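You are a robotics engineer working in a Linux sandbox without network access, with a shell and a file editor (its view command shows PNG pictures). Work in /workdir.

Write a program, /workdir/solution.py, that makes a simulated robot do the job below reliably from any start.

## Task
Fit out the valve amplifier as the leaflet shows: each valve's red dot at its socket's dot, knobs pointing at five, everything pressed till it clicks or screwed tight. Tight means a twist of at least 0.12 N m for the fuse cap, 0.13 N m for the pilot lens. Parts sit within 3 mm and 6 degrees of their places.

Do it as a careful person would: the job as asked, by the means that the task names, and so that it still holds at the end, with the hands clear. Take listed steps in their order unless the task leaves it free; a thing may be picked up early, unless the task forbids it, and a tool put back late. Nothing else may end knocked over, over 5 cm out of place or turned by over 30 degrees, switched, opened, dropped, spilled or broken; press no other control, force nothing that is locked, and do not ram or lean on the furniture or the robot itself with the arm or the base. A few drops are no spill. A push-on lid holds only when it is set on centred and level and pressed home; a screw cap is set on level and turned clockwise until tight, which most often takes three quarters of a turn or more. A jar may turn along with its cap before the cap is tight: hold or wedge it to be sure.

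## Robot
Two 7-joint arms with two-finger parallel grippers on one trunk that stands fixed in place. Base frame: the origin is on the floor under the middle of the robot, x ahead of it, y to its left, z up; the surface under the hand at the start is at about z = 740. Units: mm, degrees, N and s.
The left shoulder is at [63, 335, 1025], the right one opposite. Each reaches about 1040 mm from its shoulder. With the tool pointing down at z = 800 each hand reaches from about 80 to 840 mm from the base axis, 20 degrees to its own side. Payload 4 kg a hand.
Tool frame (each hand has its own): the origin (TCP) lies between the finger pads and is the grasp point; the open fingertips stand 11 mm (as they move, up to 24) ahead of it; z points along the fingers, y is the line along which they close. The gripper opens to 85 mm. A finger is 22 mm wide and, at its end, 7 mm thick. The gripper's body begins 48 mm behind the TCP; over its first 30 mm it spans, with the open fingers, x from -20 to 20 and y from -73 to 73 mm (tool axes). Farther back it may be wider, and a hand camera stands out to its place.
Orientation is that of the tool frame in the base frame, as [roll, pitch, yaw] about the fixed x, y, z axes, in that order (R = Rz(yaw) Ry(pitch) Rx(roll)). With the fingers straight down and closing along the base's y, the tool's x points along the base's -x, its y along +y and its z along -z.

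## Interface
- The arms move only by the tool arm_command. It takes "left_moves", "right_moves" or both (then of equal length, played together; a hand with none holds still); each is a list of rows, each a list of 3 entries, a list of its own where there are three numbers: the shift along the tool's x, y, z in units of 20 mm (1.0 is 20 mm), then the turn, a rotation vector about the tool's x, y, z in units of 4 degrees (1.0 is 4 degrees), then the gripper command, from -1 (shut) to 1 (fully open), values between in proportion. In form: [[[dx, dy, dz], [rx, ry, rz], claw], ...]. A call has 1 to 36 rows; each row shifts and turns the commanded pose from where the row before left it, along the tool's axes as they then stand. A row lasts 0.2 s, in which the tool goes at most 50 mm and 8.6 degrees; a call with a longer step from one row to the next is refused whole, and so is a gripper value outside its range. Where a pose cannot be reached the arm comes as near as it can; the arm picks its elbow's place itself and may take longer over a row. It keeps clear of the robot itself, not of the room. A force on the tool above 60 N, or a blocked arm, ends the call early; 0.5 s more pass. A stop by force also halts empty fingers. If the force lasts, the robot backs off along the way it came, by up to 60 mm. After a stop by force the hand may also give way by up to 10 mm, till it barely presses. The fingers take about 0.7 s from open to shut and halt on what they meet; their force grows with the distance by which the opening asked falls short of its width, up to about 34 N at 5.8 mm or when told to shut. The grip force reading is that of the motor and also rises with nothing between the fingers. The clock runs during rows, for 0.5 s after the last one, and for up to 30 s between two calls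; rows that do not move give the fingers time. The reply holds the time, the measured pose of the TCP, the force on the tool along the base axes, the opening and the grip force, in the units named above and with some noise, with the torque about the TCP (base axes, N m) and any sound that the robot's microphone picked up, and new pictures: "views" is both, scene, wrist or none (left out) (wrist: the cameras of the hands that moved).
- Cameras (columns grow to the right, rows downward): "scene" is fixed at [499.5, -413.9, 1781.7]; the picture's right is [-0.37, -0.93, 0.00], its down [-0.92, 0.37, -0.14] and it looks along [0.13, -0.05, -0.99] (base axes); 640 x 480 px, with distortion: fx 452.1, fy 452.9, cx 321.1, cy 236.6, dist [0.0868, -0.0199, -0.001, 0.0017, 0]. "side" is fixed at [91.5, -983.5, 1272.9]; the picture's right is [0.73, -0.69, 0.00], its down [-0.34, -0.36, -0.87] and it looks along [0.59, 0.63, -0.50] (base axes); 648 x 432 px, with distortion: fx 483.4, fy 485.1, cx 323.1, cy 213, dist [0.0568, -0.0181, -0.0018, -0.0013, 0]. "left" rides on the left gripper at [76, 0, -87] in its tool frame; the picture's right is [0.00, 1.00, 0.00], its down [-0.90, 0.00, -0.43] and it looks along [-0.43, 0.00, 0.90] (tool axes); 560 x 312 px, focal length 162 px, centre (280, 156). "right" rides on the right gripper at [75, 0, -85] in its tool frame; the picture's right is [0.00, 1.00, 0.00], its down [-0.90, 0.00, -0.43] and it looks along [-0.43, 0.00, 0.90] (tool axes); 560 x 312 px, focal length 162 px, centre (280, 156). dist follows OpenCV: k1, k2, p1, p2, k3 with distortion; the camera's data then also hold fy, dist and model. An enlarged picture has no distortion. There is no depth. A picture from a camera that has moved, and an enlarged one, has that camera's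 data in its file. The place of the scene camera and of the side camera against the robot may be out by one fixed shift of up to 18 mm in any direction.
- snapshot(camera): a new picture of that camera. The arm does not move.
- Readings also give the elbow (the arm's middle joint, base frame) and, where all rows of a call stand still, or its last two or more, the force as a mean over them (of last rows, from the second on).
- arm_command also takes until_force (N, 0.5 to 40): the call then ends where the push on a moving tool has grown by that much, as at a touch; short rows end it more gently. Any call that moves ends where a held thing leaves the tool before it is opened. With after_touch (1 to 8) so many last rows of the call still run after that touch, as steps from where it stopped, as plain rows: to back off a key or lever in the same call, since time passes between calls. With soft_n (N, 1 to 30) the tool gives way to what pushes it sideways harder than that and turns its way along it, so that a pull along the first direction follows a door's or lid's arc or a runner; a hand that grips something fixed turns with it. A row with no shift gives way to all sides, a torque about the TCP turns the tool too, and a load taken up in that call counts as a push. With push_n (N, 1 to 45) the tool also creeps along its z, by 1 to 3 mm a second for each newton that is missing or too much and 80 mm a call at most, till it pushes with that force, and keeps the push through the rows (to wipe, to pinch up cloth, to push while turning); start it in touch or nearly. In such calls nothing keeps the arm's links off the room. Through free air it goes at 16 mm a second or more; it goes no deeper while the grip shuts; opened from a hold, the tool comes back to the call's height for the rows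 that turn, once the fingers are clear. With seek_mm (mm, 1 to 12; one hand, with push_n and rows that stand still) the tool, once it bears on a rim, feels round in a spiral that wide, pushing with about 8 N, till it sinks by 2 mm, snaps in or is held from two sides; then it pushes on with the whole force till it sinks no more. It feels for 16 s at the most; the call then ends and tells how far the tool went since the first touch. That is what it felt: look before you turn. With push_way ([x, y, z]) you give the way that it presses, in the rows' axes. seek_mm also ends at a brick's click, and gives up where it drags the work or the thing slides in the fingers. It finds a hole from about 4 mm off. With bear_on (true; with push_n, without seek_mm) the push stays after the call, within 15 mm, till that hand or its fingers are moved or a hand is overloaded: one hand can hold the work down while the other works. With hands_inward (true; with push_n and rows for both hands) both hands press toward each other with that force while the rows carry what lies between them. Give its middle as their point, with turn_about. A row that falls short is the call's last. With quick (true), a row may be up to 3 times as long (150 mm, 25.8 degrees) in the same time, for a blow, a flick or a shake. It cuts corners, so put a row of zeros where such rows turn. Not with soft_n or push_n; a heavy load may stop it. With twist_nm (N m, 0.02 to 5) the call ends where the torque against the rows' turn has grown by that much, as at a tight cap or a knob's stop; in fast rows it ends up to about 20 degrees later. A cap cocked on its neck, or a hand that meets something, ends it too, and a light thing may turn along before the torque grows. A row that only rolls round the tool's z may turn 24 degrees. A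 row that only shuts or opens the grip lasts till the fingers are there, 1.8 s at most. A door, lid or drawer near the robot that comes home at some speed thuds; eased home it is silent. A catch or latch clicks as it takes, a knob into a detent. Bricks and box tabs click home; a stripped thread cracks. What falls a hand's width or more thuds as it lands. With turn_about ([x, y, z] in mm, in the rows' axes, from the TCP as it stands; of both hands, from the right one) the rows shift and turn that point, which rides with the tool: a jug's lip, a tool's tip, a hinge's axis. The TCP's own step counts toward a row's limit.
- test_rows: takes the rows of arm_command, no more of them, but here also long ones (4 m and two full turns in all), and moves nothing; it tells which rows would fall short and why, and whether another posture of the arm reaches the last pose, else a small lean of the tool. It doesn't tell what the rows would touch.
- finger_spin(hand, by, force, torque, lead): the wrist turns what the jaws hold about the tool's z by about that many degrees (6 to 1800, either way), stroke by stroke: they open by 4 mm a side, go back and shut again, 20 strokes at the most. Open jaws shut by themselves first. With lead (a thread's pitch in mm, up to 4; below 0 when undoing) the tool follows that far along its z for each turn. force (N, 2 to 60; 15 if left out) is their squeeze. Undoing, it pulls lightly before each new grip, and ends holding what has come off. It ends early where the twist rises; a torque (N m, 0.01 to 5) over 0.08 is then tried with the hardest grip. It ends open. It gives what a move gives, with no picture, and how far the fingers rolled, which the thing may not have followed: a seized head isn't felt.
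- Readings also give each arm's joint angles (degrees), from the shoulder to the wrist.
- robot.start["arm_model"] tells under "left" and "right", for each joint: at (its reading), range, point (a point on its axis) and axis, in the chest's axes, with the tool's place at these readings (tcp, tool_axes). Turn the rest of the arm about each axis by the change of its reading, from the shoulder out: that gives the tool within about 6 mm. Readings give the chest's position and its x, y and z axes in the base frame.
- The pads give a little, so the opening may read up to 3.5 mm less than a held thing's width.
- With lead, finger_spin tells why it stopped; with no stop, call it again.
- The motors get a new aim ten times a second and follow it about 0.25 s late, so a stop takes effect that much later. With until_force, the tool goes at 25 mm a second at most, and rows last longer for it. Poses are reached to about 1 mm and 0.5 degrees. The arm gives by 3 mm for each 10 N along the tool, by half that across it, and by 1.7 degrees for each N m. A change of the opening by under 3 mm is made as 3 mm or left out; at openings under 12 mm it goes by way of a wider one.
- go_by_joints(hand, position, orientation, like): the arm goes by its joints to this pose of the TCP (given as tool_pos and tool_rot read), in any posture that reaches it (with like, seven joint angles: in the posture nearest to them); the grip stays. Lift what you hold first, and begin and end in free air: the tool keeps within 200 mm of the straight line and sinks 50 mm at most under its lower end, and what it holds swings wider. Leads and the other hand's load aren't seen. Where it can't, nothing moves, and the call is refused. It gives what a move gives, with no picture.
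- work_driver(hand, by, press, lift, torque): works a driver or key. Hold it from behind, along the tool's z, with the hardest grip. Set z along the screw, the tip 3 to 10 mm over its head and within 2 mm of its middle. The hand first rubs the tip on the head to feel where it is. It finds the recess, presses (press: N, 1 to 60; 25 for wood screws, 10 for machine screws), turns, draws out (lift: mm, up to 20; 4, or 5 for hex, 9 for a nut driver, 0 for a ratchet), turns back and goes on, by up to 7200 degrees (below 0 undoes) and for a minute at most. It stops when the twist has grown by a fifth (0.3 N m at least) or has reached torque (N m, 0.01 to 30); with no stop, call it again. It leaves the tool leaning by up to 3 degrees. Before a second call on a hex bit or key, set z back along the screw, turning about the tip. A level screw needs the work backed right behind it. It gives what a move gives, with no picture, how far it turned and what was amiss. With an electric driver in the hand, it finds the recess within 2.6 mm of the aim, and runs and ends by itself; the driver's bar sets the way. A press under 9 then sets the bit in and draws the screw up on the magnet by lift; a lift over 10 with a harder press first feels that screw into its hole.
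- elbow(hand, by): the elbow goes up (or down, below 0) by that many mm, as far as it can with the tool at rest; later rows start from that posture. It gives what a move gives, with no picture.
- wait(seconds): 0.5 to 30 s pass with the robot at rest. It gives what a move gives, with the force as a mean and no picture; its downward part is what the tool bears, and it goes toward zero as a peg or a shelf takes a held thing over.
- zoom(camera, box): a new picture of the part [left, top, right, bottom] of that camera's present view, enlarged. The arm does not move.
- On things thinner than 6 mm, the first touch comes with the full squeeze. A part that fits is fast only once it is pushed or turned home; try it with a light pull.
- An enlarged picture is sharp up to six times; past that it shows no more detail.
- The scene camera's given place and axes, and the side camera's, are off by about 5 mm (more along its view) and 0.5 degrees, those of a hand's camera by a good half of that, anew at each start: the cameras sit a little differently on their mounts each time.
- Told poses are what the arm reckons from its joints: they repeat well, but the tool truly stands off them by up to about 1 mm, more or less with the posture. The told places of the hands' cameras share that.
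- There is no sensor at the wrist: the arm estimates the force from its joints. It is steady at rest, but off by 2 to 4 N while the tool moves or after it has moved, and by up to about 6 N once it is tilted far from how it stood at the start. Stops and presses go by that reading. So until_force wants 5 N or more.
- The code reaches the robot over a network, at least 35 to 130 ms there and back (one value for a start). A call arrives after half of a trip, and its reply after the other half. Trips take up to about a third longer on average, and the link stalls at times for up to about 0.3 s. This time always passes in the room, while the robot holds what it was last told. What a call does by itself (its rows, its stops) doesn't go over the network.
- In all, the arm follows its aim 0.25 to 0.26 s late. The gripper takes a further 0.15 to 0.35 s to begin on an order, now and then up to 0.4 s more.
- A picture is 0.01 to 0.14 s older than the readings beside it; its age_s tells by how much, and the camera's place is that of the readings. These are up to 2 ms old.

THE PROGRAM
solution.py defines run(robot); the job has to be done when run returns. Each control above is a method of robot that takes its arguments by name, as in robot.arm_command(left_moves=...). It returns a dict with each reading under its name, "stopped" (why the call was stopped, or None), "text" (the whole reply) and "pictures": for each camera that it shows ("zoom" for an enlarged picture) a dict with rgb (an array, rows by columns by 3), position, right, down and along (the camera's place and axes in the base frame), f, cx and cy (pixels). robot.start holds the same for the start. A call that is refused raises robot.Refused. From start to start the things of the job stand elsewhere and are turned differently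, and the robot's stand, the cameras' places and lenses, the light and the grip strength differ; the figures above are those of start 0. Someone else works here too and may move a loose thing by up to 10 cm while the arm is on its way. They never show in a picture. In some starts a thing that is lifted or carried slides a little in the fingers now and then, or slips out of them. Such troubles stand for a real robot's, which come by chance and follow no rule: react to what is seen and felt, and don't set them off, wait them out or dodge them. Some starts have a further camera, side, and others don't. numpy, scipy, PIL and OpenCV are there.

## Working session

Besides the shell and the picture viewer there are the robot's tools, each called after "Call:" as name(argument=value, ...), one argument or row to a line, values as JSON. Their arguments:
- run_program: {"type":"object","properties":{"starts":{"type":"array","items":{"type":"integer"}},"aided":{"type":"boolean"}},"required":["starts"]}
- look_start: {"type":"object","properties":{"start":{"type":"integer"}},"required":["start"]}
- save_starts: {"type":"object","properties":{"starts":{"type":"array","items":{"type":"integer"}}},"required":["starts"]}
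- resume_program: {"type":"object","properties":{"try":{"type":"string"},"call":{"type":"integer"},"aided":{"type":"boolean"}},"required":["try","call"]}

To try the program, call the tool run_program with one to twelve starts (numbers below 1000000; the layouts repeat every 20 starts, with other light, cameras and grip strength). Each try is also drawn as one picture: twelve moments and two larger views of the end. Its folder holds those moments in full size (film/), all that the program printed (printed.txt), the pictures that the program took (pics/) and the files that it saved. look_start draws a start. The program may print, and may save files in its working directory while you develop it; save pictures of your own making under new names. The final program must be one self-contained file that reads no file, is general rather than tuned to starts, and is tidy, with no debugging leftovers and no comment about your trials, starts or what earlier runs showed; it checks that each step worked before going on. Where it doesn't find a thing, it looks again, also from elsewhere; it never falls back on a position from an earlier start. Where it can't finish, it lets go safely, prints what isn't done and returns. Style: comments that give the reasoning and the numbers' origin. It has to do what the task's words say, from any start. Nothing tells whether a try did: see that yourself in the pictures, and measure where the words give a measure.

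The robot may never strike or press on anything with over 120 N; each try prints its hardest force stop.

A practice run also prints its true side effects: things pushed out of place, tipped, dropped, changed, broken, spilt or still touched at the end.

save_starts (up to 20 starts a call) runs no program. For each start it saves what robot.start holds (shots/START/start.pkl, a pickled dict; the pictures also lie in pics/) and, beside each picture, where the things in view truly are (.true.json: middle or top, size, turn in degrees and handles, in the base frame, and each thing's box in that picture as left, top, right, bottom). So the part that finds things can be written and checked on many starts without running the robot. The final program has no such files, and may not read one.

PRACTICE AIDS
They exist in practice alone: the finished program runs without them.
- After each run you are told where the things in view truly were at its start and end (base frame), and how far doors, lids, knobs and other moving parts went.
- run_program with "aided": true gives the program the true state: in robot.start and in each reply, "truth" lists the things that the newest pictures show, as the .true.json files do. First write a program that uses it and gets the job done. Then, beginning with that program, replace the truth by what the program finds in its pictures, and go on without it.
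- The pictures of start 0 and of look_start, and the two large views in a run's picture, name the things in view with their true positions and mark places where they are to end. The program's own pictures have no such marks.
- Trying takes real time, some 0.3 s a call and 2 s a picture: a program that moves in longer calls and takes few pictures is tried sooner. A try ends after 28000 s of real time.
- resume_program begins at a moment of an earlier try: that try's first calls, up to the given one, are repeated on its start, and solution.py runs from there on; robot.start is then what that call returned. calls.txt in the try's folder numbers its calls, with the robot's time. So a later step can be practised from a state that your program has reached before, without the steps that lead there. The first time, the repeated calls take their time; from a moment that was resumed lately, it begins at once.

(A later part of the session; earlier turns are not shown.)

```bash
cd /workdir && cat src/30_pictures.py src/40_bench.py
```

```text
# ---------------------------------------------------------------- pictures


class Camera:
    """What is learnt about the hand camera at the start: how it truly sits on its mount (a shift,
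    and a turn in hundredths of a radian, along its own axes) and what it shows for neutral grey."""

    def __init__(self):
        self.error = np.zeros(6)
        self.neutral = vec(150, 150, 150)


class Picture:
    def __init__(self, data, camera, hand=None):
        self.rgb, self.f = data["rgb"], data["f"]
        self.centre = vec(data["cx"], data["cy"]) - 0.5  # array indices count from a pixel's middle
        self.told_eye = np.array(data["position"], float)
        self.told_axes = Rotation.from_matrix(np.c_[data["right"], data["down"], data["along"]]).as_matrix()
        self.camera, self.hand, self.layers = camera, hand, None
        self.correct(camera.error)
        self.grain = np.clip((self.eye[2] - 760) / max(-self.axes[2, 2], 0.5) / self.f, 0.1, 2)  # mm to a pixel

    def correct(self, error):
        self.eye = self.told_eye + self.told_axes @ error[:3]
        self.axes = self.told_axes @ Rotation.from_rotvec(error[3:] / 100).as_matrix()

    def pixels(self, points):
        q = (points - self.eye) @ self.axes
        return (self.f * q[..., :2] / np.maximum(q[..., 2:], 1) + self.centre).astype(np.float32)

    def on_level(self, pixels, z):
        ways = np.c_[(pixels - self.centre) / self.f, np.ones(len(pixels))] @ self.axes.T
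        return self.eye + ways * (z - self.eye[2]) / ways[:, 2:]

    def holds(self, points, border=2):
        pixels = self.pixels(points)
        return np.all((pixels > border) & (pixels < vec(*self.rgb.shape[1::-1]) - 1 - border), -1)

    def shows(self, points, others=()):
        shown = self.holds(points)
        for thing in [*others, self.hand] if self.hand else others:
            shown[shown] = ~thing.hides(points[shown], self.eye)
        return shown

    def prepare(self):
        """Lightness and two colour ratios as logarithms, which shade and exposure hardly change;
        from them, how well each pixel fits each of COLOURS, from -1 to 1."""
        if self.layers is not None:
            return
        rgb = cv2.GaussianBlur(self.rgb.astype(np.float32), (0, 0), 0.7)
        s = np.log((rgb + 3) / self.camera.neutral).astype(np.float32)
        unclipped = 1 - ramp(rgb.min(2), 205, 235)
        light, a, b = s.mean(2), (s[..., 0] - s[..., 1]) * unclipped, (s[..., 2] - s[..., 1]) * unclipped
        grey, pale = 1 - ramp(np.hypot(a, b), 0.06, 0.125), 1 - ramp(np.hypot(a, b), 0.16, 0.32)
        self.tone = np.dstack([light, a, b])
        red = ramp(a + 1.5 * np.minimum(b, 0), 0.22, 0.42)  # a valve's dot speaks neither for it nor against
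        self.layers = 2 * np.concatenate([
            grey + red / 2,
            grey * ramp(light, -1.35, -1.05) * (1 - ramp(light, -0.1, 0.3)) + red / 2,
            grey * ramp(light, -0.6, -0.25) + red / 2,
            pale * ramp(light, -0.8, -0.5),
            (1 - ramp(np.hypot(a - 0.03, b + 0.03), 0.09, 0.15)) * (1 - ramp(light, -0.75, -0.45)),
            pale * ramp(light, -0.35, -0.05),
            red,
            ramp(-a, 0.2, 0.5),
            ramp(a, 0.3, 0.4) * (1 - ramp(a + 1.5 * b, 0.3, 0.5)) * ramp(b, -0.6, -0.45),
            ramp(-a - b, 0.055, 0.1) * (1 - ramp(a, 0.28, 0.36)) * ramp(a, 0.07, 0.12),
            ramp(-b, 0.04, 0.14),
            ramp(light - cv2.GaussianBlur(light, (0, 0), 2.5 / self.grain), 0.02, 0.15)]).astype(np.float32) - 1

    def likeness(self, points, colours):
        self.prepare()
        pixels = self.pixels(points).reshape(-1, points.shape[-2], 2)
        pixels[..., 1] = np.clip(pixels[..., 1], 0, len(self.rgb) - 1) + colours * len(self.rgb)
        return cv2.remap(self.layers, pixels, None, cv2.INTER_LINEAR).reshape(points.shape[:-1])

    def tones(self, points):
        self.prepare()
        pixels = self.pixels(points).reshape(-1, points.shape[-2], 2)
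        return cv2.remap(self.tone, pixels, None, cv2.INTER_LINEAR, borderMode=cv2.BORDER_REPLICATE).reshape(points.shape)


class Sight:
    """What one picture should show of a thing, and how well it does."""

    def __init__(self, thing, picture, others):
        self.picture = picture
        skin, edges = thing.shape.seen_from(thing.local(picture.eye))
        self.skin = skin[picture.shows(thing.at(skin[:, :3]), others)]
        self.edges = edges[picture.shows(thing.at(edges[:, :3]), others)]
        self.share = self.skin[:, 4].sum() / (skin[:, 4].sum() + 1e-9) if len(self.edges) else 0.0
        self.pixel = np.linalg.norm(thing.middle - picture.eye) / picture.f

    def scores(self, feet, axes, blur):
        """For each trial pose: the colours' fit (-1 to 1) plus the contrast across the edges (0 to 1)."""
        def placed(local):
            return feet[:, None] + local @ axes.transpose(0, 2, 1)

        colours = self.picture.likeness(placed(self.skin[:, :3]), self.skin[:, 3])
        reach = self.edges[:, 3:6] * max(self.pixel, blur)
        jump = self.picture.tones(placed(self.edges[:, :3] + reach)) - self.picture.tones(placed(self.edges[:, :3] - reach))
        contrast = np.tanh(np.linalg.norm(jump * np.float32([1.5, 4, 4]), axis=-1))
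        return np.average(colours, 1, self.skin[:, 4]) + np.average(contrast, 1, self.edges[:, 6])


def freedoms_of(thing, height=False):
    """The ways in which a thing at rest can be off: rows of a shift and a turn."""
    rows = [0, 1] + [2] * height
    if not thing.standing or not thing.shape.turned:
        rows.append(5)
    return np.eye(6)[rows]


def fit(thing, pictures, others=(), freedoms=None, step=2.0, finest=0.12):
    """The thing, moved to where it matches the pictures best: a pattern search with shrinking
    steps. A turn counts by how far it moves the thing's ends."""
    freedoms = freedoms_of(thing) if freedoms is None else freedoms
    pattern = grid(*[(0, -1, 1)] * len(freedoms)) @ freedoms
    sights = None
    for _ in range(40):
        if sights is None:
            sights = [s for s in (Sight(thing, p, others) for p in pictures) if s.share > 0.15]
        if not sights:
            thing = thing.moved(0)
            thing.score = -1.0
            break
        turnings = Rotation.from_rotvec(pattern[:, 3:] * step / thing.shape.size).as_matrix()
        feet = thing.middle + pattern[:, :3] * step + turnings @ (thing.foot - thing.middle)
        axes = turnings @ thing.axes
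        scores = np.average([s.scores(feet, axes, 0.6 * step) for s in sights], 0, [s.share for s in sights])
        best = int(np.argmax(scores))
        thing = Thing(thing.shape, feet[best], axes[best])
        thing.score = scores[best]
        if best == 0:
            if step <= finest * 1.1:
                break
            step /= 2
            sights = None if 0.4 < step <= 0.8 else sights
    return thing


def with_dot(part, pictures, others=()):
    """The standing valve, turned so that its x axis points to its red dots: one on the dome at two
    thirds of the glass' radius, one on its side. None if neither shows."""
    shape, around = part.shape, level(np.arange(360.0))
    glass = np.linalg.norm(shape.solids[-1].corners[0, :2])
    dots = [(0.66 * glass, shape.length - 0.13 * glass, 0.42, 0.91), (*shape.dot, 1.0, 0.0)]
    found = np.zeros(3)
    for picture in pictures:
        for radius, height, outward, upward in dots:
            middles = part.at(around * radius + UP * height)
            slant = np.sum((around * outward + UP * upward) @ part.axes.T * unit(picture.eye - middles), 1)
            strips = middles[:, None] + np.linspace(-3, 3, 7)[:, None] * ((UP * outward - around * upward) @ part.axes.T)[:, None]
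            red = (picture.likeness(strips, np.full(7, COLOURS.index("red"))).mean(1) + 1) / 2 * picture.shows(middles, others)
            peak = np.argmax(red * (slant > 0.3))
            if slant[peak] > 0.3 and red[peak] > 0.5 and red[peak] - red[[peak - 70, peak - 290]].max() > 0.35:
                near = around @ around[peak] > np.cos(5.5 / radius)  # a dot is 7 mm wide
                found += unit(red[near] @ around[near]) * (slant[peak] * radius) ** 2
    if not found.any():
        return None
    return part.moved(0, turn(part.axes[:, 2], azimuth_of(found)))


def centred(valve, picture):
    """The standing valve, shifted and leant across the line of sight till its two long sides lie
    on edges that mirror each other. A dot's bearing is only as good as that: 0.2 mm make a degree."""
    shape, eye, step = valve.shape, valve.local(picture.eye), 0.125
    toward, dome = unit(eye * [1, 1, 0]), shape.solids[-1].corners[0]
    across, heights = np.cross(UP, toward), np.arange(15, dome[2])
    radii = np.where(heights < 31, shape.dot[0], dome[0])[:, None]
    near = radii / np.linalg.norm(eye[:2])
    edges = []
    for side in (-1, 1):
        outline = radii * (toward * near + side * across * np.sqrt(1 - near ** 2)) + np.outer(heights, UP)
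        tones = ndimage.uniform_filter1d(picture.tones(valve.at(outline[:, None] + np.outer(np.arange(-48, 49) * step, across))), 5, 0)
        edge = np.tanh(np.linalg.norm(ndimage.gaussian_filter1d(tones, 1.5, 1, order=1) * [70, 140, 140], axis=-1))
        edges.append(edge - ndimage.uniform_filter1d(edge, 20, 1))
    shifts, outward = np.arange(-30, 31)[:, None], np.arange(-14, 9)
    mirrored = np.sum(edges[0][:, 48 + shifts - outward] * edges[1][:, 48 + shifts + outward], -1)
    trials = grid(np.arange(-16, 17), np.arange(-24, 25))
    lines = np.clip(np.rint(trials[:, :1] + trials[:, 1:] * heights / shape.length).astype(int) + 30, 0, 60)
    shift, lean = trials[mirrored[np.arange(len(heights)), lines].sum(1).argmax()] * step
    return Thing(shape, valve.at(across * shift), valve.axes @ turn(toward, -np.degrees(lean / shape.length)))


def lid_likeness(can, picture):
    """How much the end of the lying can that faces the camera looks like the closed one. That
    mirrors the bench round a small dark hole; the open end is dark all over."""
    end = UP * can.shape.length * (can.local(picture.eye)[2] > can.shape.length / 2)
    ring = level(np.arange(0, 360.0, 15))
    hole, face = (np.median(picture.tones(can.at(end + ring * radius))[:, 0]) for radius in (2, 9.5))
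    return 2 * face - hole
# ---------------------------------------------------------------- what stands where

HOLDERS = {RACK: 1, STAND: 1, FUSE_BLOCK: 1}
KIT = {RECTIFIER: 1, POWER: 2, PREAMP: 3, CAN: 3, LENS: 1, KNOB: 3, CAP: 1, BULB: 1, FUSE: 1, RAIL: 2}
BIG_VALVES = [RECTIFIER, POWER]
# Holes in the holders: x, y and the height at which a part's foot rests in them.
HOLES = {RACK: [(BIG_VALVES, x, y, 8) for x in (-60, 0, 60) for y in (-28, 28)]
         + [([PREAMP], x, y, 14) for x in (-60, 0, 60) for y in (-28, 28)],
         FUSE_BLOCK: [([FUSE], x, 0, 4) for x in (-30, 30)], STAND: []}
MAP_CORNER, MAP_SIZE = vec(150, -1100), np.array([850, 1300])  # the right arm's part of the bench
LEAST_SCORE = 0.55  # true matches score 0.7 to 1.6


def upright(shape, foot, yaw=0.0):
    return Thing(shape, foot, turn(UP, yaw))


def lying(shape, under, azimuth):
    """On its side over the point `under`, with its top toward the azimuth."""
    axes = turn(UP, azimuth) @ turn([0, 1, 0], 90 + shape.droop)
    low = (shape.hull - UP * shape.length / 2) @ axes[2]
    return Thing(shape, under - UP * low.min() - axes[:, 2] * shape.length / 2, axes)


def covers(thing, points, border=0.0):
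    """Which of the points lie over or under the thing."""
    outline = cv2.convexHull(thing.at(thing.shape.hull)[:, :2].astype(np.float32))[:, 0]
    outward = unit((np.roll(outline, -1, 0) - outline) @ [[0, -1], [1, 0]])
    covered = np.linalg.norm(points[:, :2] - thing.middle[:2], axis=1) < thing.shape.size + border
    covered[covered] = (points[covered, :2] @ outward.T - np.sum(outward * outline, 1)).max(1) < border
    return covered


def overlap(one, other):
    """Whether two findings claim the same space. A part may stand in a holder or lie on it."""
    small, large = sorted((one, other), key=lambda t: t.shape.size)
    if {one.shape, other.shape} == {STAND, RAIL}:
        return False
    if large.shape in HOLDERS and small.shape not in HOLDERS:
        return small.foot[2] < large.foot[2] + 2 + small.shape.radius * (not small.standing) and covers(large, small.middle[None])[0]
    core = small.at(UP * np.linspace(0.25, 0.75, 3)[:, None] * small.shape.length)
    return covers(large, core, 0.6 * small.shape.radius * small.shape.turned).any()


def template(thing, count=40):
    """A few points of the thing as seen from above, and a ring of points just outside it."""
    skin, _ = thing.shape.seen_from(thing.local(thing.middle + 350 * UP))
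    total = np.cumsum(skin[:, 4])
    skin = skin[np.searchsorted(total, spread(count, 1) * total[-1])]
    hull, ways = thing.at(thing.shape.hull), level(np.arange(16) * 22.5)
    middle = thing.at(skin[:, :3]).mean(0)
    outside = middle + ways * (((hull - middle) @ ways.T).max(0) + 3)[:, None]
    return thing.at(skin[:, :3]), skin[:, 3], outside


def guesses(thing, yaws, spots, pictures, others, count):
    """Copies of the thing, which is given at the origin, on those spots and with those yaws at
    which its colours fit best."""
    inside, colours, outside = template(thing)
    core = np.argsort(np.linalg.norm(inside[:, :2], axis=1))[:12]
    main = np.bincount(colours[core].astype(int)).argmax()
    eyes = np.array([p.eye for p in pictures])
    slant = np.linalg.norm(spots[:, None, :2] - eyes[:, :2], axis=-1) / (eyes[:, 2] - spots[:, 2:])
    slant[~np.array([p.holds(spots + thing.middle, 12) for p in pictures]).T] = np.inf
    rows = [np.zeros((0, 5))]
    for i, picture in enumerate(pictures):
        mine = spots[(slant.argmin(1) == i) & np.isfinite(slant[:, i])]
        probe = np.r_[[[0, 0, 0]], level(np.arange(6) * 60.0) * min(thing.shape.radius / 2, 8)] + UP * inside[core, 2].mean()
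        for part in np.array_split(mine, len(mine) // 20000 + 1) if len(mine) else []:
            part = part[picture.likeness(part[:, None] + probe, np.full(7, main)).mean(1) > -0.3]
            part = part[picture.shows(part + probe[0], others)]
            for yaw in yaws if len(part) else []:
                turning = turn(UP, yaw).T
                score = (picture.likeness(part[:, None] + inside @ turning, colours).mean(1)
                         - 0.4 * picture.likeness(part[:, None] + outside @ turning, np.full(len(outside), main)).mean(1))
                rows.append(np.c_[part, 0 * score + yaw, score][score > 0.35])
    rows, found = np.concatenate(rows), []
    while len(rows) and len(found) < count:
        best = rows[rows[:, 4].argmax()]
        turning = turn(UP, best[3])
        found.append(Thing(thing.shape, best[:3] + turning @ thing.foot, turning @ thing.axes))
        apart = np.linalg.norm(rows[:, :2] - best[:2], axis=1) > max(0.8 * thing.shape.radius, 0.3 * thing.shape.length, 6)
        rows = rows[apart | (np.abs(wrap(rows[:, 3] - best[3])) > 50) & (not thing.standing or thing.shape in HOLDERS)]
    return found


class Bench:
    """The chassis, the things that are known to be round it, and whatever else is in the way."""

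    def __init__(self, chassis):
        self.chassis, self.level = chassis, chassis.foot[2] - PLATE
        self.ledge = Thing(LEDGE, chassis.foot, chassis.axes)
        self.loose, self.fitted, self.mistaken = [], [], []
        self.clutter, self.common = np.zeros(MAP_SIZE // 2, bool), None

    def things(self, *but):
        return [t for t in [self.chassis, self.ledge, *self.loose, *self.fitted] if t not in but]

    def parts(self, *shapes):
        return [t for t in self.loose if t.shape in shapes]

    def missing(self, shape):
        return {**HOLDERS, **KIT}[shape] - sum(t.shape is shape for t in self.loose + self.fitted)

    def replace(self, old, new=None):
        self.loose = [t for t in self.loose if t is not old] + ([new] if new else [])

    def free_spots(self, step, leftmost):
        spots = self.chassis.at(np.insert(grid(np.arange(-470, 125, step), np.arange(-540, leftmost, step)), 2, -PLATE, 1))
        for thing in [self.chassis, *self.loose]:
            spots = spots[~covers(thing, spots)]
        return spots

    def refit(self, thing, pictures, step=2.0):
        """Fits the thing to the two pictures that look down on it most steeply."""
        pictures = [p for p in pictures if p.shows(np.array([thing.foot, thing.middle, thing.top])).all()]
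        pictures.sort(key=lambda p: angle_between(p.eye - thing.middle, UP))
        return fit(thing, pictures[:2], self.things(thing, self.ledge), step=step, finest=0.25)

    def recognise(self, part, pictures):
        """The best reading of a part in close pictures. From afar the two big valves look alike, and
        what lies may have been taken end for end, or may be propped up on something."""
        shapes, others = BIG_VALVES if part.shape in BIG_VALVES else [part.shape], self.things(part, self.ledge)
        if part.standing:
            return max((fit(Thing(s, part.foot, part.axes), pictures, others) for s in shapes), key=lambda t: t.score)
        way, under = azimuth_of(part.axes[:, 2]), vec(*part.middle[:2], self.ground(part.middle))
        trials = [lying(shape, under + level(way) * slide, way + flip + skew) for shape in shapes
                  for flip in (0, 180) for slide, skew in ((0, 0), (-8, 0), (8, 0), (0, -15), (0, 15))]
        flat = fit(max((fit(t, pictures[:1], others, finest=0.5) for t in trials), key=lambda t: t.score), pictures, others, step=1)
        propped = fit(flat, pictures, others, np.r_[freedoms_of(flat, True), [[0, 0, 0, *flat.axes[:, 1]]]])
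        return propped if propped.score > flat.score + 0.15 and propped.middle[2] > flat.middle[2] + 2 else flat

    def ground(self, point):
        """The height of what a part would lie on there."""
        return max([self.level] + [t.foot[2] + t.shape.solids[0].corners[:, 2].max()
                                   for t in [self.chassis, *self.parts(*HOLDERS)] if covers(t, point[None], -5)[0]])

    def candidates(self, shape, pictures, widely):
        # From 390 mm left of the chassis on lie the guitar's own knobs, which look like parts from afar.
        spots = self.free_spots(5 if shape in HOLDERS else 2.5, 540 if widely else 480 if shape in BIG_VALVES else 390)
        holes = [holder.at(vec(*place)) + vec(*off, 0) for holder in self.parts(*HOLDERS)
                 for shapes, *place in HOLES[holder.shape] if shape in shapes for off in grid(*[(-4, -2, 0, 2, 4)] * 2)]
        trials = [(upright(shape, 0 * UP), [0], np.array(holes), 1)] if holes else []
        if shape in HOLDERS:
            trials.append((upright(shape, 0 * UP), range(0, 180, 10), spots, 2))
        elif shape is not FUSE:
            trials.append((upright(shape, 0 * UP), [0] if shape.turned else range(0, 360, 20), spots, 1))
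        if shape.turned and (widely or shape not in (CAP, BULB, FUSE)):
            trials.append((lying(shape, 0 * UP, 0), range(0, 360, 15), spots, 2))
        return [guess for thing, yaws, where, times in trials
                for guess in guesses(thing, yaws, where, pictures, self.things(self.ledge), times * (self.missing(shape) + 5))]

    def search(self, pictures, widely=False):
        """Adds the best matches for the missing things. Large and plain ones go first, since a small
        part also matches a patch of a large one; the two big valves compete with each other."""
        for shapes in ([RACK], [STAND], [FUSE_BLOCK], [LENS], [KNOB], [CAN], BIG_VALVES, [PREAMP], [CAP], [BULB], [FUSE]):
            found = [self.refit(t, pictures, 4.0 if shape in HOLDERS else 2.0) for shape in shapes if self.missing(shape) > 0
                     for t in self.candidates(shape, pictures, widely)
                     if not any(overlap(t, o) for o in self.loose + [m for m in self.mistaken if m.shape is shape])]
            for thing in sorted(found, key=lambda t: -t.score):
                if thing.score < LEAST_SCORE or self.missing(thing.shape) < 1 or any(overlap(thing, t) for t in self.loose):
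                    continue
                if thing.shape.dot and thing.standing and not with_dot(thing, pictures):
                    continue
                # The ledge is of nearly the same wood as the holders.
                if thing.shape in HOLDERS and covers(self.ledge, thing.at(thing.shape.hull), -6).any():
                    continue
                if thing.shape is STAND and self.missing(RAIL) > widely and not any(r.score > 0 for r in self.rails_in(thing, pictures)):
                    continue
                self.loose.append(thing)
            for stand in self.parts(STAND) if shapes == [STAND] else []:
                self.loose += self.rails_in(stand, pictures)[:self.missing(RAIL)]

    def rails_in(self, stand, pictures):
        """The rails in the stand that are not known yet, the best match first and those out of sight last."""
        rails = [self.refit(upright(RAIL, stand.at(vec(x, 0, 4)), stand.yaw + 90), pictures, 4.0) for x in (-24, 24)]
        rails = [r for r in rails if not -1 < r.score < LEAST_SCORE and not any(overlap(r, t) for t in self.parts(RAIL))]
        return sorted(rails, key=lambda r: -r.score)

    def gone(self, pictures, *but):
        """The known things that these pictures show plainly not to be where they were."""
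        found = []
        for thing in self.parts(*HOLDERS, *KIT):
            sights = [Sight(thing, p, self.things(thing, self.ledge)) for p in pictures
                      if thing not in but and p.holds(thing.middle) and angle_between(p.eye - thing.middle, UP) < 45]
            plain = [s.picture for s in sights if s.share > 0.7]
            if plain:
                now = self.refit(thing, plain, 1.0)
                if -1 < now.score < LEAST_SCORE - 0.2 or np.linalg.norm(now.middle - thing.middle) > 4:
                    found.append(thing)
        return found

    def map_clutter(self, pictures):
        """The bench and the mats are the common colours; any other patch is something standing there."""
        cells = np.insert(grid(*[np.arange(0, n, 2) for n in MAP_SIZE]) + MAP_CORNER + 0.5, 2, self.level + 12, 1)
        slant = np.array([np.where(p.holds(cells), np.linalg.norm(unit(p.eye - cells)[:, :2], axis=1), 1) for p in pictures])
        views = []
        for i, picture in enumerate(pictures):
            mine = np.flatnonzero((slant.argmin(0) == i) & (slant[i] < 0.55))
            mine = mine[:len(mine) // 100 * 100]
            if len(mine):
                colour = picture.tones(cells[mine].reshape(-1, 100, 3)).reshape(-1, 3)[:, 1:]
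                views.append((picture, mine, tuple(np.clip(colour * 50 + 50, 0, 99).astype(int).T)))
        if self.common is None:
            counts = np.zeros((100, 100))
            for picture, mine, (a, b) in views:
                np.add.at(counts, (a[::7], b[::7]), picture.shows(cells[mine[::7]], self.things()))
            self.common = ndimage.binary_dilation(counts > 0.002 * counts.sum(), iterations=2)
        odd = self.clutter.ravel().copy()
        for picture, mine, bins in views:
            odd[mine] = ~self.common[bins]
            mine = mine[odd[mine]]
            odd[mine] = picture.shows(cells[mine], self.things())
        for thing in self.loose:
            odd[odd] = ~covers(thing, cells[odd], 4)
        self.clutter = ndimage.binary_opening(odd.reshape(self.clutter.shape), np.ones((3, 3)))
```

```bash
cd /workdir && cat src/45_relief.py src/50_arm.py src/55_holds.py
```

```text
@functools.lru_cache(64)
def heights_of(thing):
    """For each solid of the thing: the map's cells under it and the height of its top there."""
    found = []
    for solid in thing.shape.solids:
        corners = thing.at(solid.corners)[:, :2] - MAP_CORNER
        low, high = np.clip([corners.min(0), corners.max(0) + 2], 0, MAP_SIZE).astype(int)
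        cells = grid(np.arange(low[0], high[0]), np.arange(low[1], high[1]))
        enter, leave = solid.crossing(thing.local(np.insert(cells + MAP_CORNER, 2, 0, 1)), thing.axes[2:])
        found.append((tuple(cells[leave > enter].astype(int).T), leave[leave > enter]))
    return found


class Relief:
    """Heights above the bench in cells of 1 mm, grown sideways by each of MARGINS. What is above
    them is clear, and stays clear on the way straight up."""

    MARGINS = (1, 2, 3, 5, 10)

    def __init__(self, level_z, things=(), clutter=None):
        self.level = float(level_z)
        heights = np.zeros(MAP_SIZE, np.uint8)
        if clutter is not None:
            heights[:] = 25 * np.kron(clutter, np.ones((2, 2), np.uint8))  # the guitar's knobs and their block
            heights[:, -150:] = 100  # the guitar
        for thing in things:
            for cells, top in heights_of(thing):
                heights[cells] = np.maximum(heights[cells], np.clip(np.ceil(top - level_z), 0, 255))
        self.grown = {m: cv2.dilate(heights, cv2.getStructuringElement(cv2.MORPH_ELLIPSE, (2 * m + 1,) * 2)) for m in self.MARGINS}

    def under(self, points, margin):
        cells = np.clip(np.rint(points[..., :2] - MAP_CORNER.astype(np.float32)).astype(np.int32), 0, MAP_SIZE - 1)
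        return self.level + self.grown[margin][cells[..., 0], cells[..., 1]]

    def gaps(self, points, positions, axes, margin):
        """For each tool pose, how far the tool's points are above the grown relief."""
        frames = np.float32(np.concatenate([axes, (positions - [*MAP_CORNER, self.level])[..., None]], -1))
        points, gaps = np.float32(np.insert(points, 3, 1, 1).T), []
        for i in range(0, len(frames), 20):
            x, y, z = frames[i:i + 20].transpose(1, 0, 2) @ points
            gaps += list((z - cv2.remap(self.grown[margin], y, x, cv2.INTER_NEAREST, borderMode=cv2.BORDER_REPLICATE)).min(1))
        return np.array(gaps)

    def room(self, points, positions, axes):
        """For each tool pose, the widest margin (up to 5) that it keeps; 0 if it would touch."""
        room, clear = np.zeros(len(positions)), np.arange(len(positions))
        for margin in self.MARGINS[:-1]:
            clear = clear[self.gaps(points, positions[clear], axes[clear], margin) > 1 + 0.2 * margin]
            room[clear] = margin
        return room
# ---------------------------------------------------------------- the arm


def fingertip(width):
    """How far the fingertips stand ahead of the TCP: they swing on links 57 mm long."""
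    return np.sqrt(57.15 ** 2 - (width / 2 - 5.5) ** 2) - 32.5


@functools.lru_cache(None)
def fingers(width):
    tip, solids = fingertip(width), []
    for side in (-1, 1):
        for half, thickness, back in ((11, 8, (0, 18)), (11, 11, (18, 28)), (12, 14, (28, 38)), (19.5, 14, (38, 62)),
                                      (13.5, 23, (40, 45)), (13.5, 31, (45, 62))):
            solids.append(block((-half, half), (side * width / 2, side * (width / 2 + thickness)),
                                (tip - back[1], tip - back[0]), step=3 if half < 13 else 6))
    return Shape("fingers", *solids)


# The gripper's body, the wrist and the camera, in the tool's frame.
BODY = Shape("hand", block((-20, 20), (-66, 66), (-95, -48)), drum(-360, -78, 47), block((40, 100), (-26, 26), (-115, -72)))


@functools.lru_cache(None)
def hand_points(*widths):
    return np.concatenate([BODY.hull[::3]] + [fingers(round(w)).hull for w in widths])


class Arm:
    """The right arm. Rows are steps from the pose last asked for, so that pose is kept in `aim`."""

    def __init__(self, robot):
        self.robot, self.camera, self.clicked = robot, Camera(), False
        self.shunned = []  # poses at which a grip has failed
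        self.read(robot.start)
        self.aim, self.opening = (self.position, self.axes), self.width
        self.first = Picture(robot.start["pictures"]["right"], self.camera)
        self.eye, self.eye_axes = (self.first.eye - self.position) @ self.axes, self.axes.T @ self.first.axes
        model, chest = robot.start["arm_model"]["right"], np.array(robot.start["chest position"])
        base, shoulder, _, elbow, _, wrist, _ = np.array(model["point"])
        shoulder = vec(*base[:2], shoulder[2])
        self.shoulder = chest + shoulder @ np.array(robot.start["chest axes"])
        self.nimble = self.shoulder + vec(450, -150, -50)  # here the joints are in the middle of their ranges
        self.links = np.linalg.norm([elbow - shoulder, wrist - elbow, model["tcp"] - wrist], axis=1)

    def read(self, reply):
        self.position = np.array(reply["right_tool_pos"], float)
        self.axes = Rotation.from_euler("xyz", reply["right_tool_rot"], degrees=True).as_matrix()
        self.width, self.force = reply["right_width"], np.array(reply["right_force"])
        self.stopped = reply["stopped"] or ""
        self.clicked |= "heard: snap" in reply["text"]
        return reply

    def wrist_joints(self, positions, axes):
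        """Reach to spare, and about the last three joints' angles with the elbow up."""
        upper, fore, hand = self.links
        fingers_way = axes[..., 2]
        line = positions - hand * fingers_way - self.shoulder
        distance = np.linalg.norm(line, axis=-1, keepdims=True)
        side = unit(np.cross(UP, line))
        bend = np.arccos(np.clip((distance ** 2 + fore ** 2 - upper ** 2) / (2 * distance * fore), -1, 1))
        forearm = unit(line) * np.cos(bend) + np.cross(side, unit(line)) * np.sin(bend)
        hinge = unit(np.cross(forearm, fingers_way))

        def angle(a, b, about):
            return np.degrees(np.arctan2(np.sum(np.cross(a, b) * about, -1), np.sum(a * b, -1)))

        spare = np.minimum(upper + fore - distance[..., 0], distance[..., 0] - 270)
        return spare, angle(side, hinge, -forearm), angle(forearm, fingers_way, hinge), angle(hinge, -axes[..., 1], -fingers_way)

    def reaches(self, positions, axes, slack=1.0):
        """The limits are 175, 117 and 175 degrees; the arm picks its elbow itself, hence the margins."""
        spare, q5, q6, q7 = self.wrist_joints(positions, axes)
        return (spare > 5 * slack) & (np.abs(q5) < 125 - 15 * slack) & (q6 > 18 + 8 * slack) & (q6 < 116 - 4 * slack) & (np.abs(q7) < 170 - 15 * slack)

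    def send(self, rows, **options):
        claw = float(np.clip(self.opening / 42.5 - 1, -1, 1))
        self.read(self.robot.arm_command(right_moves=[[*row, claw] for row in rows], views="none", **options))
        if self.stopped or "push_n" in options:
            self.aim = self.position, self.axes

    def rest(self, rows=1, **options):
        self.send([[[0, 0, 0], [0, 0, 0]]] * rows, **options)

    def follow(self, poses, step=40.0, **options):
        """Goes through the poses in straight lines. Returns False if a stop ended that early."""
        rows, (position, axes) = [], self.aim
        for goal, goal_axes in poses:
            turning = Rotation.from_matrix(axes.T @ goal_axes).as_rotvec()
            n = int(max(np.linalg.norm(goal - position) / step, np.degrees(np.linalg.norm(turning)) / 8.4)) + 1
            for _ in range(n):
                rows.append([(axes.T @ (goal - position) / n / 20).tolist(), (np.degrees(turning) / n / 4).tolist()])
                axes = axes @ Rotation.from_rotvec(turning / n).as_matrix()
            position = goal
        rows += [[[0, 0, 0], [0, 0, 0]]] * 2  # the arm is still creeping half a second after its last step
        for first in range(0, len(rows), 36):
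            self.send(rows[first:first + 36], **options)
            if self.stopped:
                return False
        # The joints stick by up to 0.7 mm either way, so a reading corrects the aim only in part.
        error = Rotation.from_matrix(self.axes @ axes.T).as_rotvec()
        share = 0.3 if np.linalg.norm(self.position - position) < 4 and np.linalg.norm(error) < 0.04 else 1.0
        self.aim = position + share * (self.position - position), Rotation.from_rotvec(share * error).as_matrix() @ axes
        return True

    def go(self, position, axes=None, step=40.0, **options):
        """A short straight move that has to arrive."""
        if not self.follow([(position, self.aim[1] if axes is None else axes)], step, **options):
            raise Trouble(self.stopped)

    def by_joints(self, position, axes):
        """Goes to the pose in a fresh posture, when rows have led a joint to its limit."""
        line, (_, q5, q6, q7) = position - self.shoulder, self.wrist_joints(position, axes)
        self.read(self.robot.go_by_joints(
            hand="right", position=position.tolist(), orientation=Rotation.from_matrix(axes).as_euler("xyz", degrees=True).tolist(),
            like=[float(q) for q in (azimuth_of(line), 45, 0, 70, q5, q6, q7)]))
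        self.aim = self.position, self.axes

    def feel(self, position, force=6.0):
        """Creeps toward the position; tells whether it touched something on the way."""
        return not self.follow([(position, self.aim[1])], 2.0, until_force=force)

    def press(self, force, rows=10, **options):
        """Pushes straight down, giving way sideways so that the part finds its own line."""
        self.rest(rows, push_n=force, push_way=(self.axes.T @ -UP).tolist(), **options)

    def grip(self, opening):
        self.opening = opening
        self.rest()

    def picture(self, point=None, across=170.0):
        """An enlarged picture that is `across` mm high at the point."""
        seen = ((point - self.position) @ self.axes - self.eye) @ self.eye_axes
        scale, whole = self.first.f / max(seen[2], 1), vec(*self.first.rgb.shape[1::-1])
        half = whole / 2 * np.clip(across * scale / whole[1], 1 / 6, 1)
        middle = np.clip(self.first.centre + scale * seen[:2], half, whole - half)
        reply = self.robot.zoom(camera="right", box=[*(middle - half).tolist(), *(middle + half).tolist()])
        return Picture(reply["pictures"]["zoom"], self.camera, Thing(fingers(round(self.width)), self.position, self.axes))
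# ---------------------------------------------------------------- ways to hold a part

# width: between the pads. depths: of the fingertips below the top, the best first. home: the
# foot's height over the plate when fitted. entry: how much higher it may first touch something.
# loose: how much higher it may rest when it is in its hole. push: the force that takes it
# home. ending: how one knows that it is there.
Handling = collections.namedtuple("Handling", "width depths home entry loose push ending")
HANDLING = {
    RECTIFIER: Handling(29, (34, 28, 22), 1.8, 12, 9, 30, "click"),
    POWER: Handling(31, (34, 28, 22), 1.8, 12, 9, 30, "click"),
    PREAMP: Handling(21, (28, 22, 17), 1.5, 14, 6, 22, "click"),
    CAN: Handling(29, (26, 20), 4.5, 54, 1.5, 22, "click"),
    KNOB: Handling(12, (9, 7), 4, 12, 2, 18, "click"),
    BULB: Handling(10.5, (11, 9), 0, 10, 1, 10, "depth"),
    FUSE: Handling(6.3, (8, 6), -11.5, 21, 11, 8, "depth"),
    CAP: Handling(19.5, (11,), 3.2, 19, 4, 6, "tight"),
    LENS: Handling(19, (18, 15), 3, 23, 6, 6, "tight"),
    RAIL: Handling(8, (14,), -19.5, 21, 12, 28, "depth"),
}
GAPS = (3.5, 6, 10)  # between each open finger and the part

# The tool's pose in the part's frame, the width between the pads, and the opening on the way there.
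Hold = collections.namedtuple("Hold", "position axes width opening")


def way_in(axes):
    """The steepest direction, upward, that leaves the part midway between the fingers."""
    return unit(UP - axes[..., 1] * axes[..., 2:, 1])


def rate_poses(positions, axes, width, arm, relief):
    """For each tool pose: what it costs to grip or let go there (infinite where the hand can't be),
    and the best opening."""
    costs, openings = np.full(positions.shape[:-1], np.inf), np.zeros(positions.shape[:-1])
    trial = arm.reaches(positions, axes) & arm.reaches(positions + 60 * UP, axes, 0.5) & (axes[..., 2, 2] < 0)
    trial[trial] = relief.room(hand_points(width), positions[trial], axes[trial]) > 0
    rise = 30 - relief.gaps(hand_points(width + 20), positions[trial], axes[trial], 10)  # on the way there
    trial[trial] = arm.reaches(positions[trial] + np.outer(rise, UP), axes[trial], 0)
    for gap in GAPS:
        points, room = hand_points(width, width + 2 * gap), np.zeros(trial.shape)
        room[trial] = relief.room(points, positions[trial], axes[trial])
        tilted = (room > 0) & (np.abs(axes[..., 2, 1]) > 0.1)
        room[tilted] = np.minimum(room[tilted], relief.room(points, positions[tilted] + 25 * way_in(axes[tilted]), axes[tilted]))
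        # Things are placed to about a millimetre, so the first few millimetres of room count most.
        cost = 10 / np.maximum(room, 1e-9) + 8 / gap
        better = (room > 0) & (cost < costs)
        costs[better], openings[better] = cost[better], width + 2 * gap
        trial &= room > 0
    for position, shunned_axes in arm.shunned:
        costs += 6 * (np.linalg.norm(positions - position, axis=-1) < 8) * (np.sum(axes * shunned_axes, (-2, -1)) > 2.9)
    return costs + np.abs(arm.wrist_joints(positions, axes)[3]) / 150, openings


class Holds:
    """A table of holds. The fingers' middle line runs through `points`, and the tips reach `past` them."""

    def __init__(self, width, axes, points, past, costs):
        self.width, self.axes, self.costs = width, axes, costs
        self.positions = points - axes[..., 2] * (fingertip(width) - past)[..., None]

    def rate(self, part, arm, relief):
        return rate_poses(part.at(self.positions), part.axes @ self.axes, self.width, arm, relief)

    def best(self, costs, openings):
        """The least cost, with the holds' own added, and its hold."""
        costs = costs + self.costs
        i = np.unravel_index(costs.argmin(), costs.shape)
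        return costs[i], Hold(self.positions[i], self.axes[i], self.width, openings[i])


@functools.lru_cache(None)
def top_holds(shape):
    """Holds of a standing part, a row for each heading. The closing line stays level, or the pads
    would tilt the part. A valve feels eight-sided, with a corner at its dot, and turns in the
    fingers unless it is held by two flats. A part that is screwed has to be on the tool's axis."""
    how = HANDLING[shape]
    headings = np.arange(22.5, 360, 45) if shape.dot else np.arange(0, 360, 15) if shape.turned else vec(0, 180)
    pitch, depth = grid((0, 8, -8, 12, -12, 16, -16, 20, -20, 26, -26, 34, -34, 44, -44), how.depths).T
    past = np.minimum(10, 0.4 * depth)
    return Holds(how.width, attitude(headings[:, None], pitch), np.outer(shape.length - depth + past, UP), past, np.abs(pitch) / 12 + (max(how.depths) - depth) / 10)


def can_stand(hold):
    """Whether the hand, in this hold, stays above the bench when the part is stood up."""
    return hold.position[2] + (hand_points(hold.width, hold.width + 20) @ hold.axes[2]).min() > 3 and abs(hold.axes[2, 1]) < 0.1


@functools.lru_cache(None)
def side_holds(shape):
    """Holds across a lying part, whose x axis points down. Those that let it be stood up at once
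    lean toward its top; with the others it has to be laid down again, which costs more."""
    width = round(2 * shape.radius, 1)
    roll, flip, pitch, share, past = grid((0, 15, -15, 30, -30), (0, 180), (45, 54, 62, 70, 80, 90, 105, 120),
                                          (0.3, 0.42, 0.55, 0.68, 0.8), (8, 5, 2.5, 0.5)).T
    axes = attitude(roll + flip, np.where(flip, -pitch, pitch))
    beyond = np.where(pitch < 90, 1 - share, -share) * shape.length * np.cos(np.radians(pitch)) + shape.radius + past - fingertip(width)
    fits = (beyond < 44) & (np.minimum(share, 1 - share) * shape.length > min(11, 0.4 * shape.length))  # clear of the palm, well on the pads
    costs = np.abs(pitch - 65) / 20 + 6 * np.abs(share - 0.55) + np.exp(1 - past / 2.5) + np.abs(roll) / 15
    holds = Holds(width, axes[fits], np.outer(share[fits] * shape.length, UP), past[fits], costs[fits])
    holds.costs += [0 if can_stand(Hold(*pose, width, 0)) else 6 for pose in zip(holds.positions, holds.axes)]
    return holds


@functools.lru_cache(None)
def end_holds(shape):
    """Holds of a lying part by its two ends, for one that has no room beside it. The pads, 22 mm
    wide, may be off its middle."""
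    flip, lean, off, past = grid((1, -1), (0, 10, -10, 20, -20, 32, -32, 45, -45), (0, 3, -3, 6, -6), (6, 3)).T
    closing = np.outer(flip, UP)
    axes = np.stack([np.cross(closing, level(lean)), closing, level(lean)], -1)
    points = level(lean + 90) * off[:, None] + UP * shape.length / 2
    return Holds(shape.length, axes, points, past, 7 + np.abs(lean) / 20 + np.abs(off) / 3 + 3 / past)


@functools.lru_cache(None)
def rail_holds():
    """Holds of a rail by the middle of its bar, a row for each lean along it. The stand is so far off
    that the hand may have to lean across the bar as well; the first column doesn't."""
    flip, pitch = grid((0, 180), (10, 18, 26, 34)).T
    roll = np.array(sorted(range(-30, 31, 2), key=abs))
    axes = attitude(flip[:, None], pitch[:, None], roll)
    return Holds(8, axes, UP * 136 + 0 * axes[..., 2], np.full(axes.shape[:2], 15.0), pitch[:, None] / 20 + np.abs(roll) / 4)


def holds_for(part):
    if part.standing:
        return [top_holds(part.shape)]
    return [side_holds(part.shape)] + ([end_holds(part.shape)] if part.shape.length < 65 else [])
```

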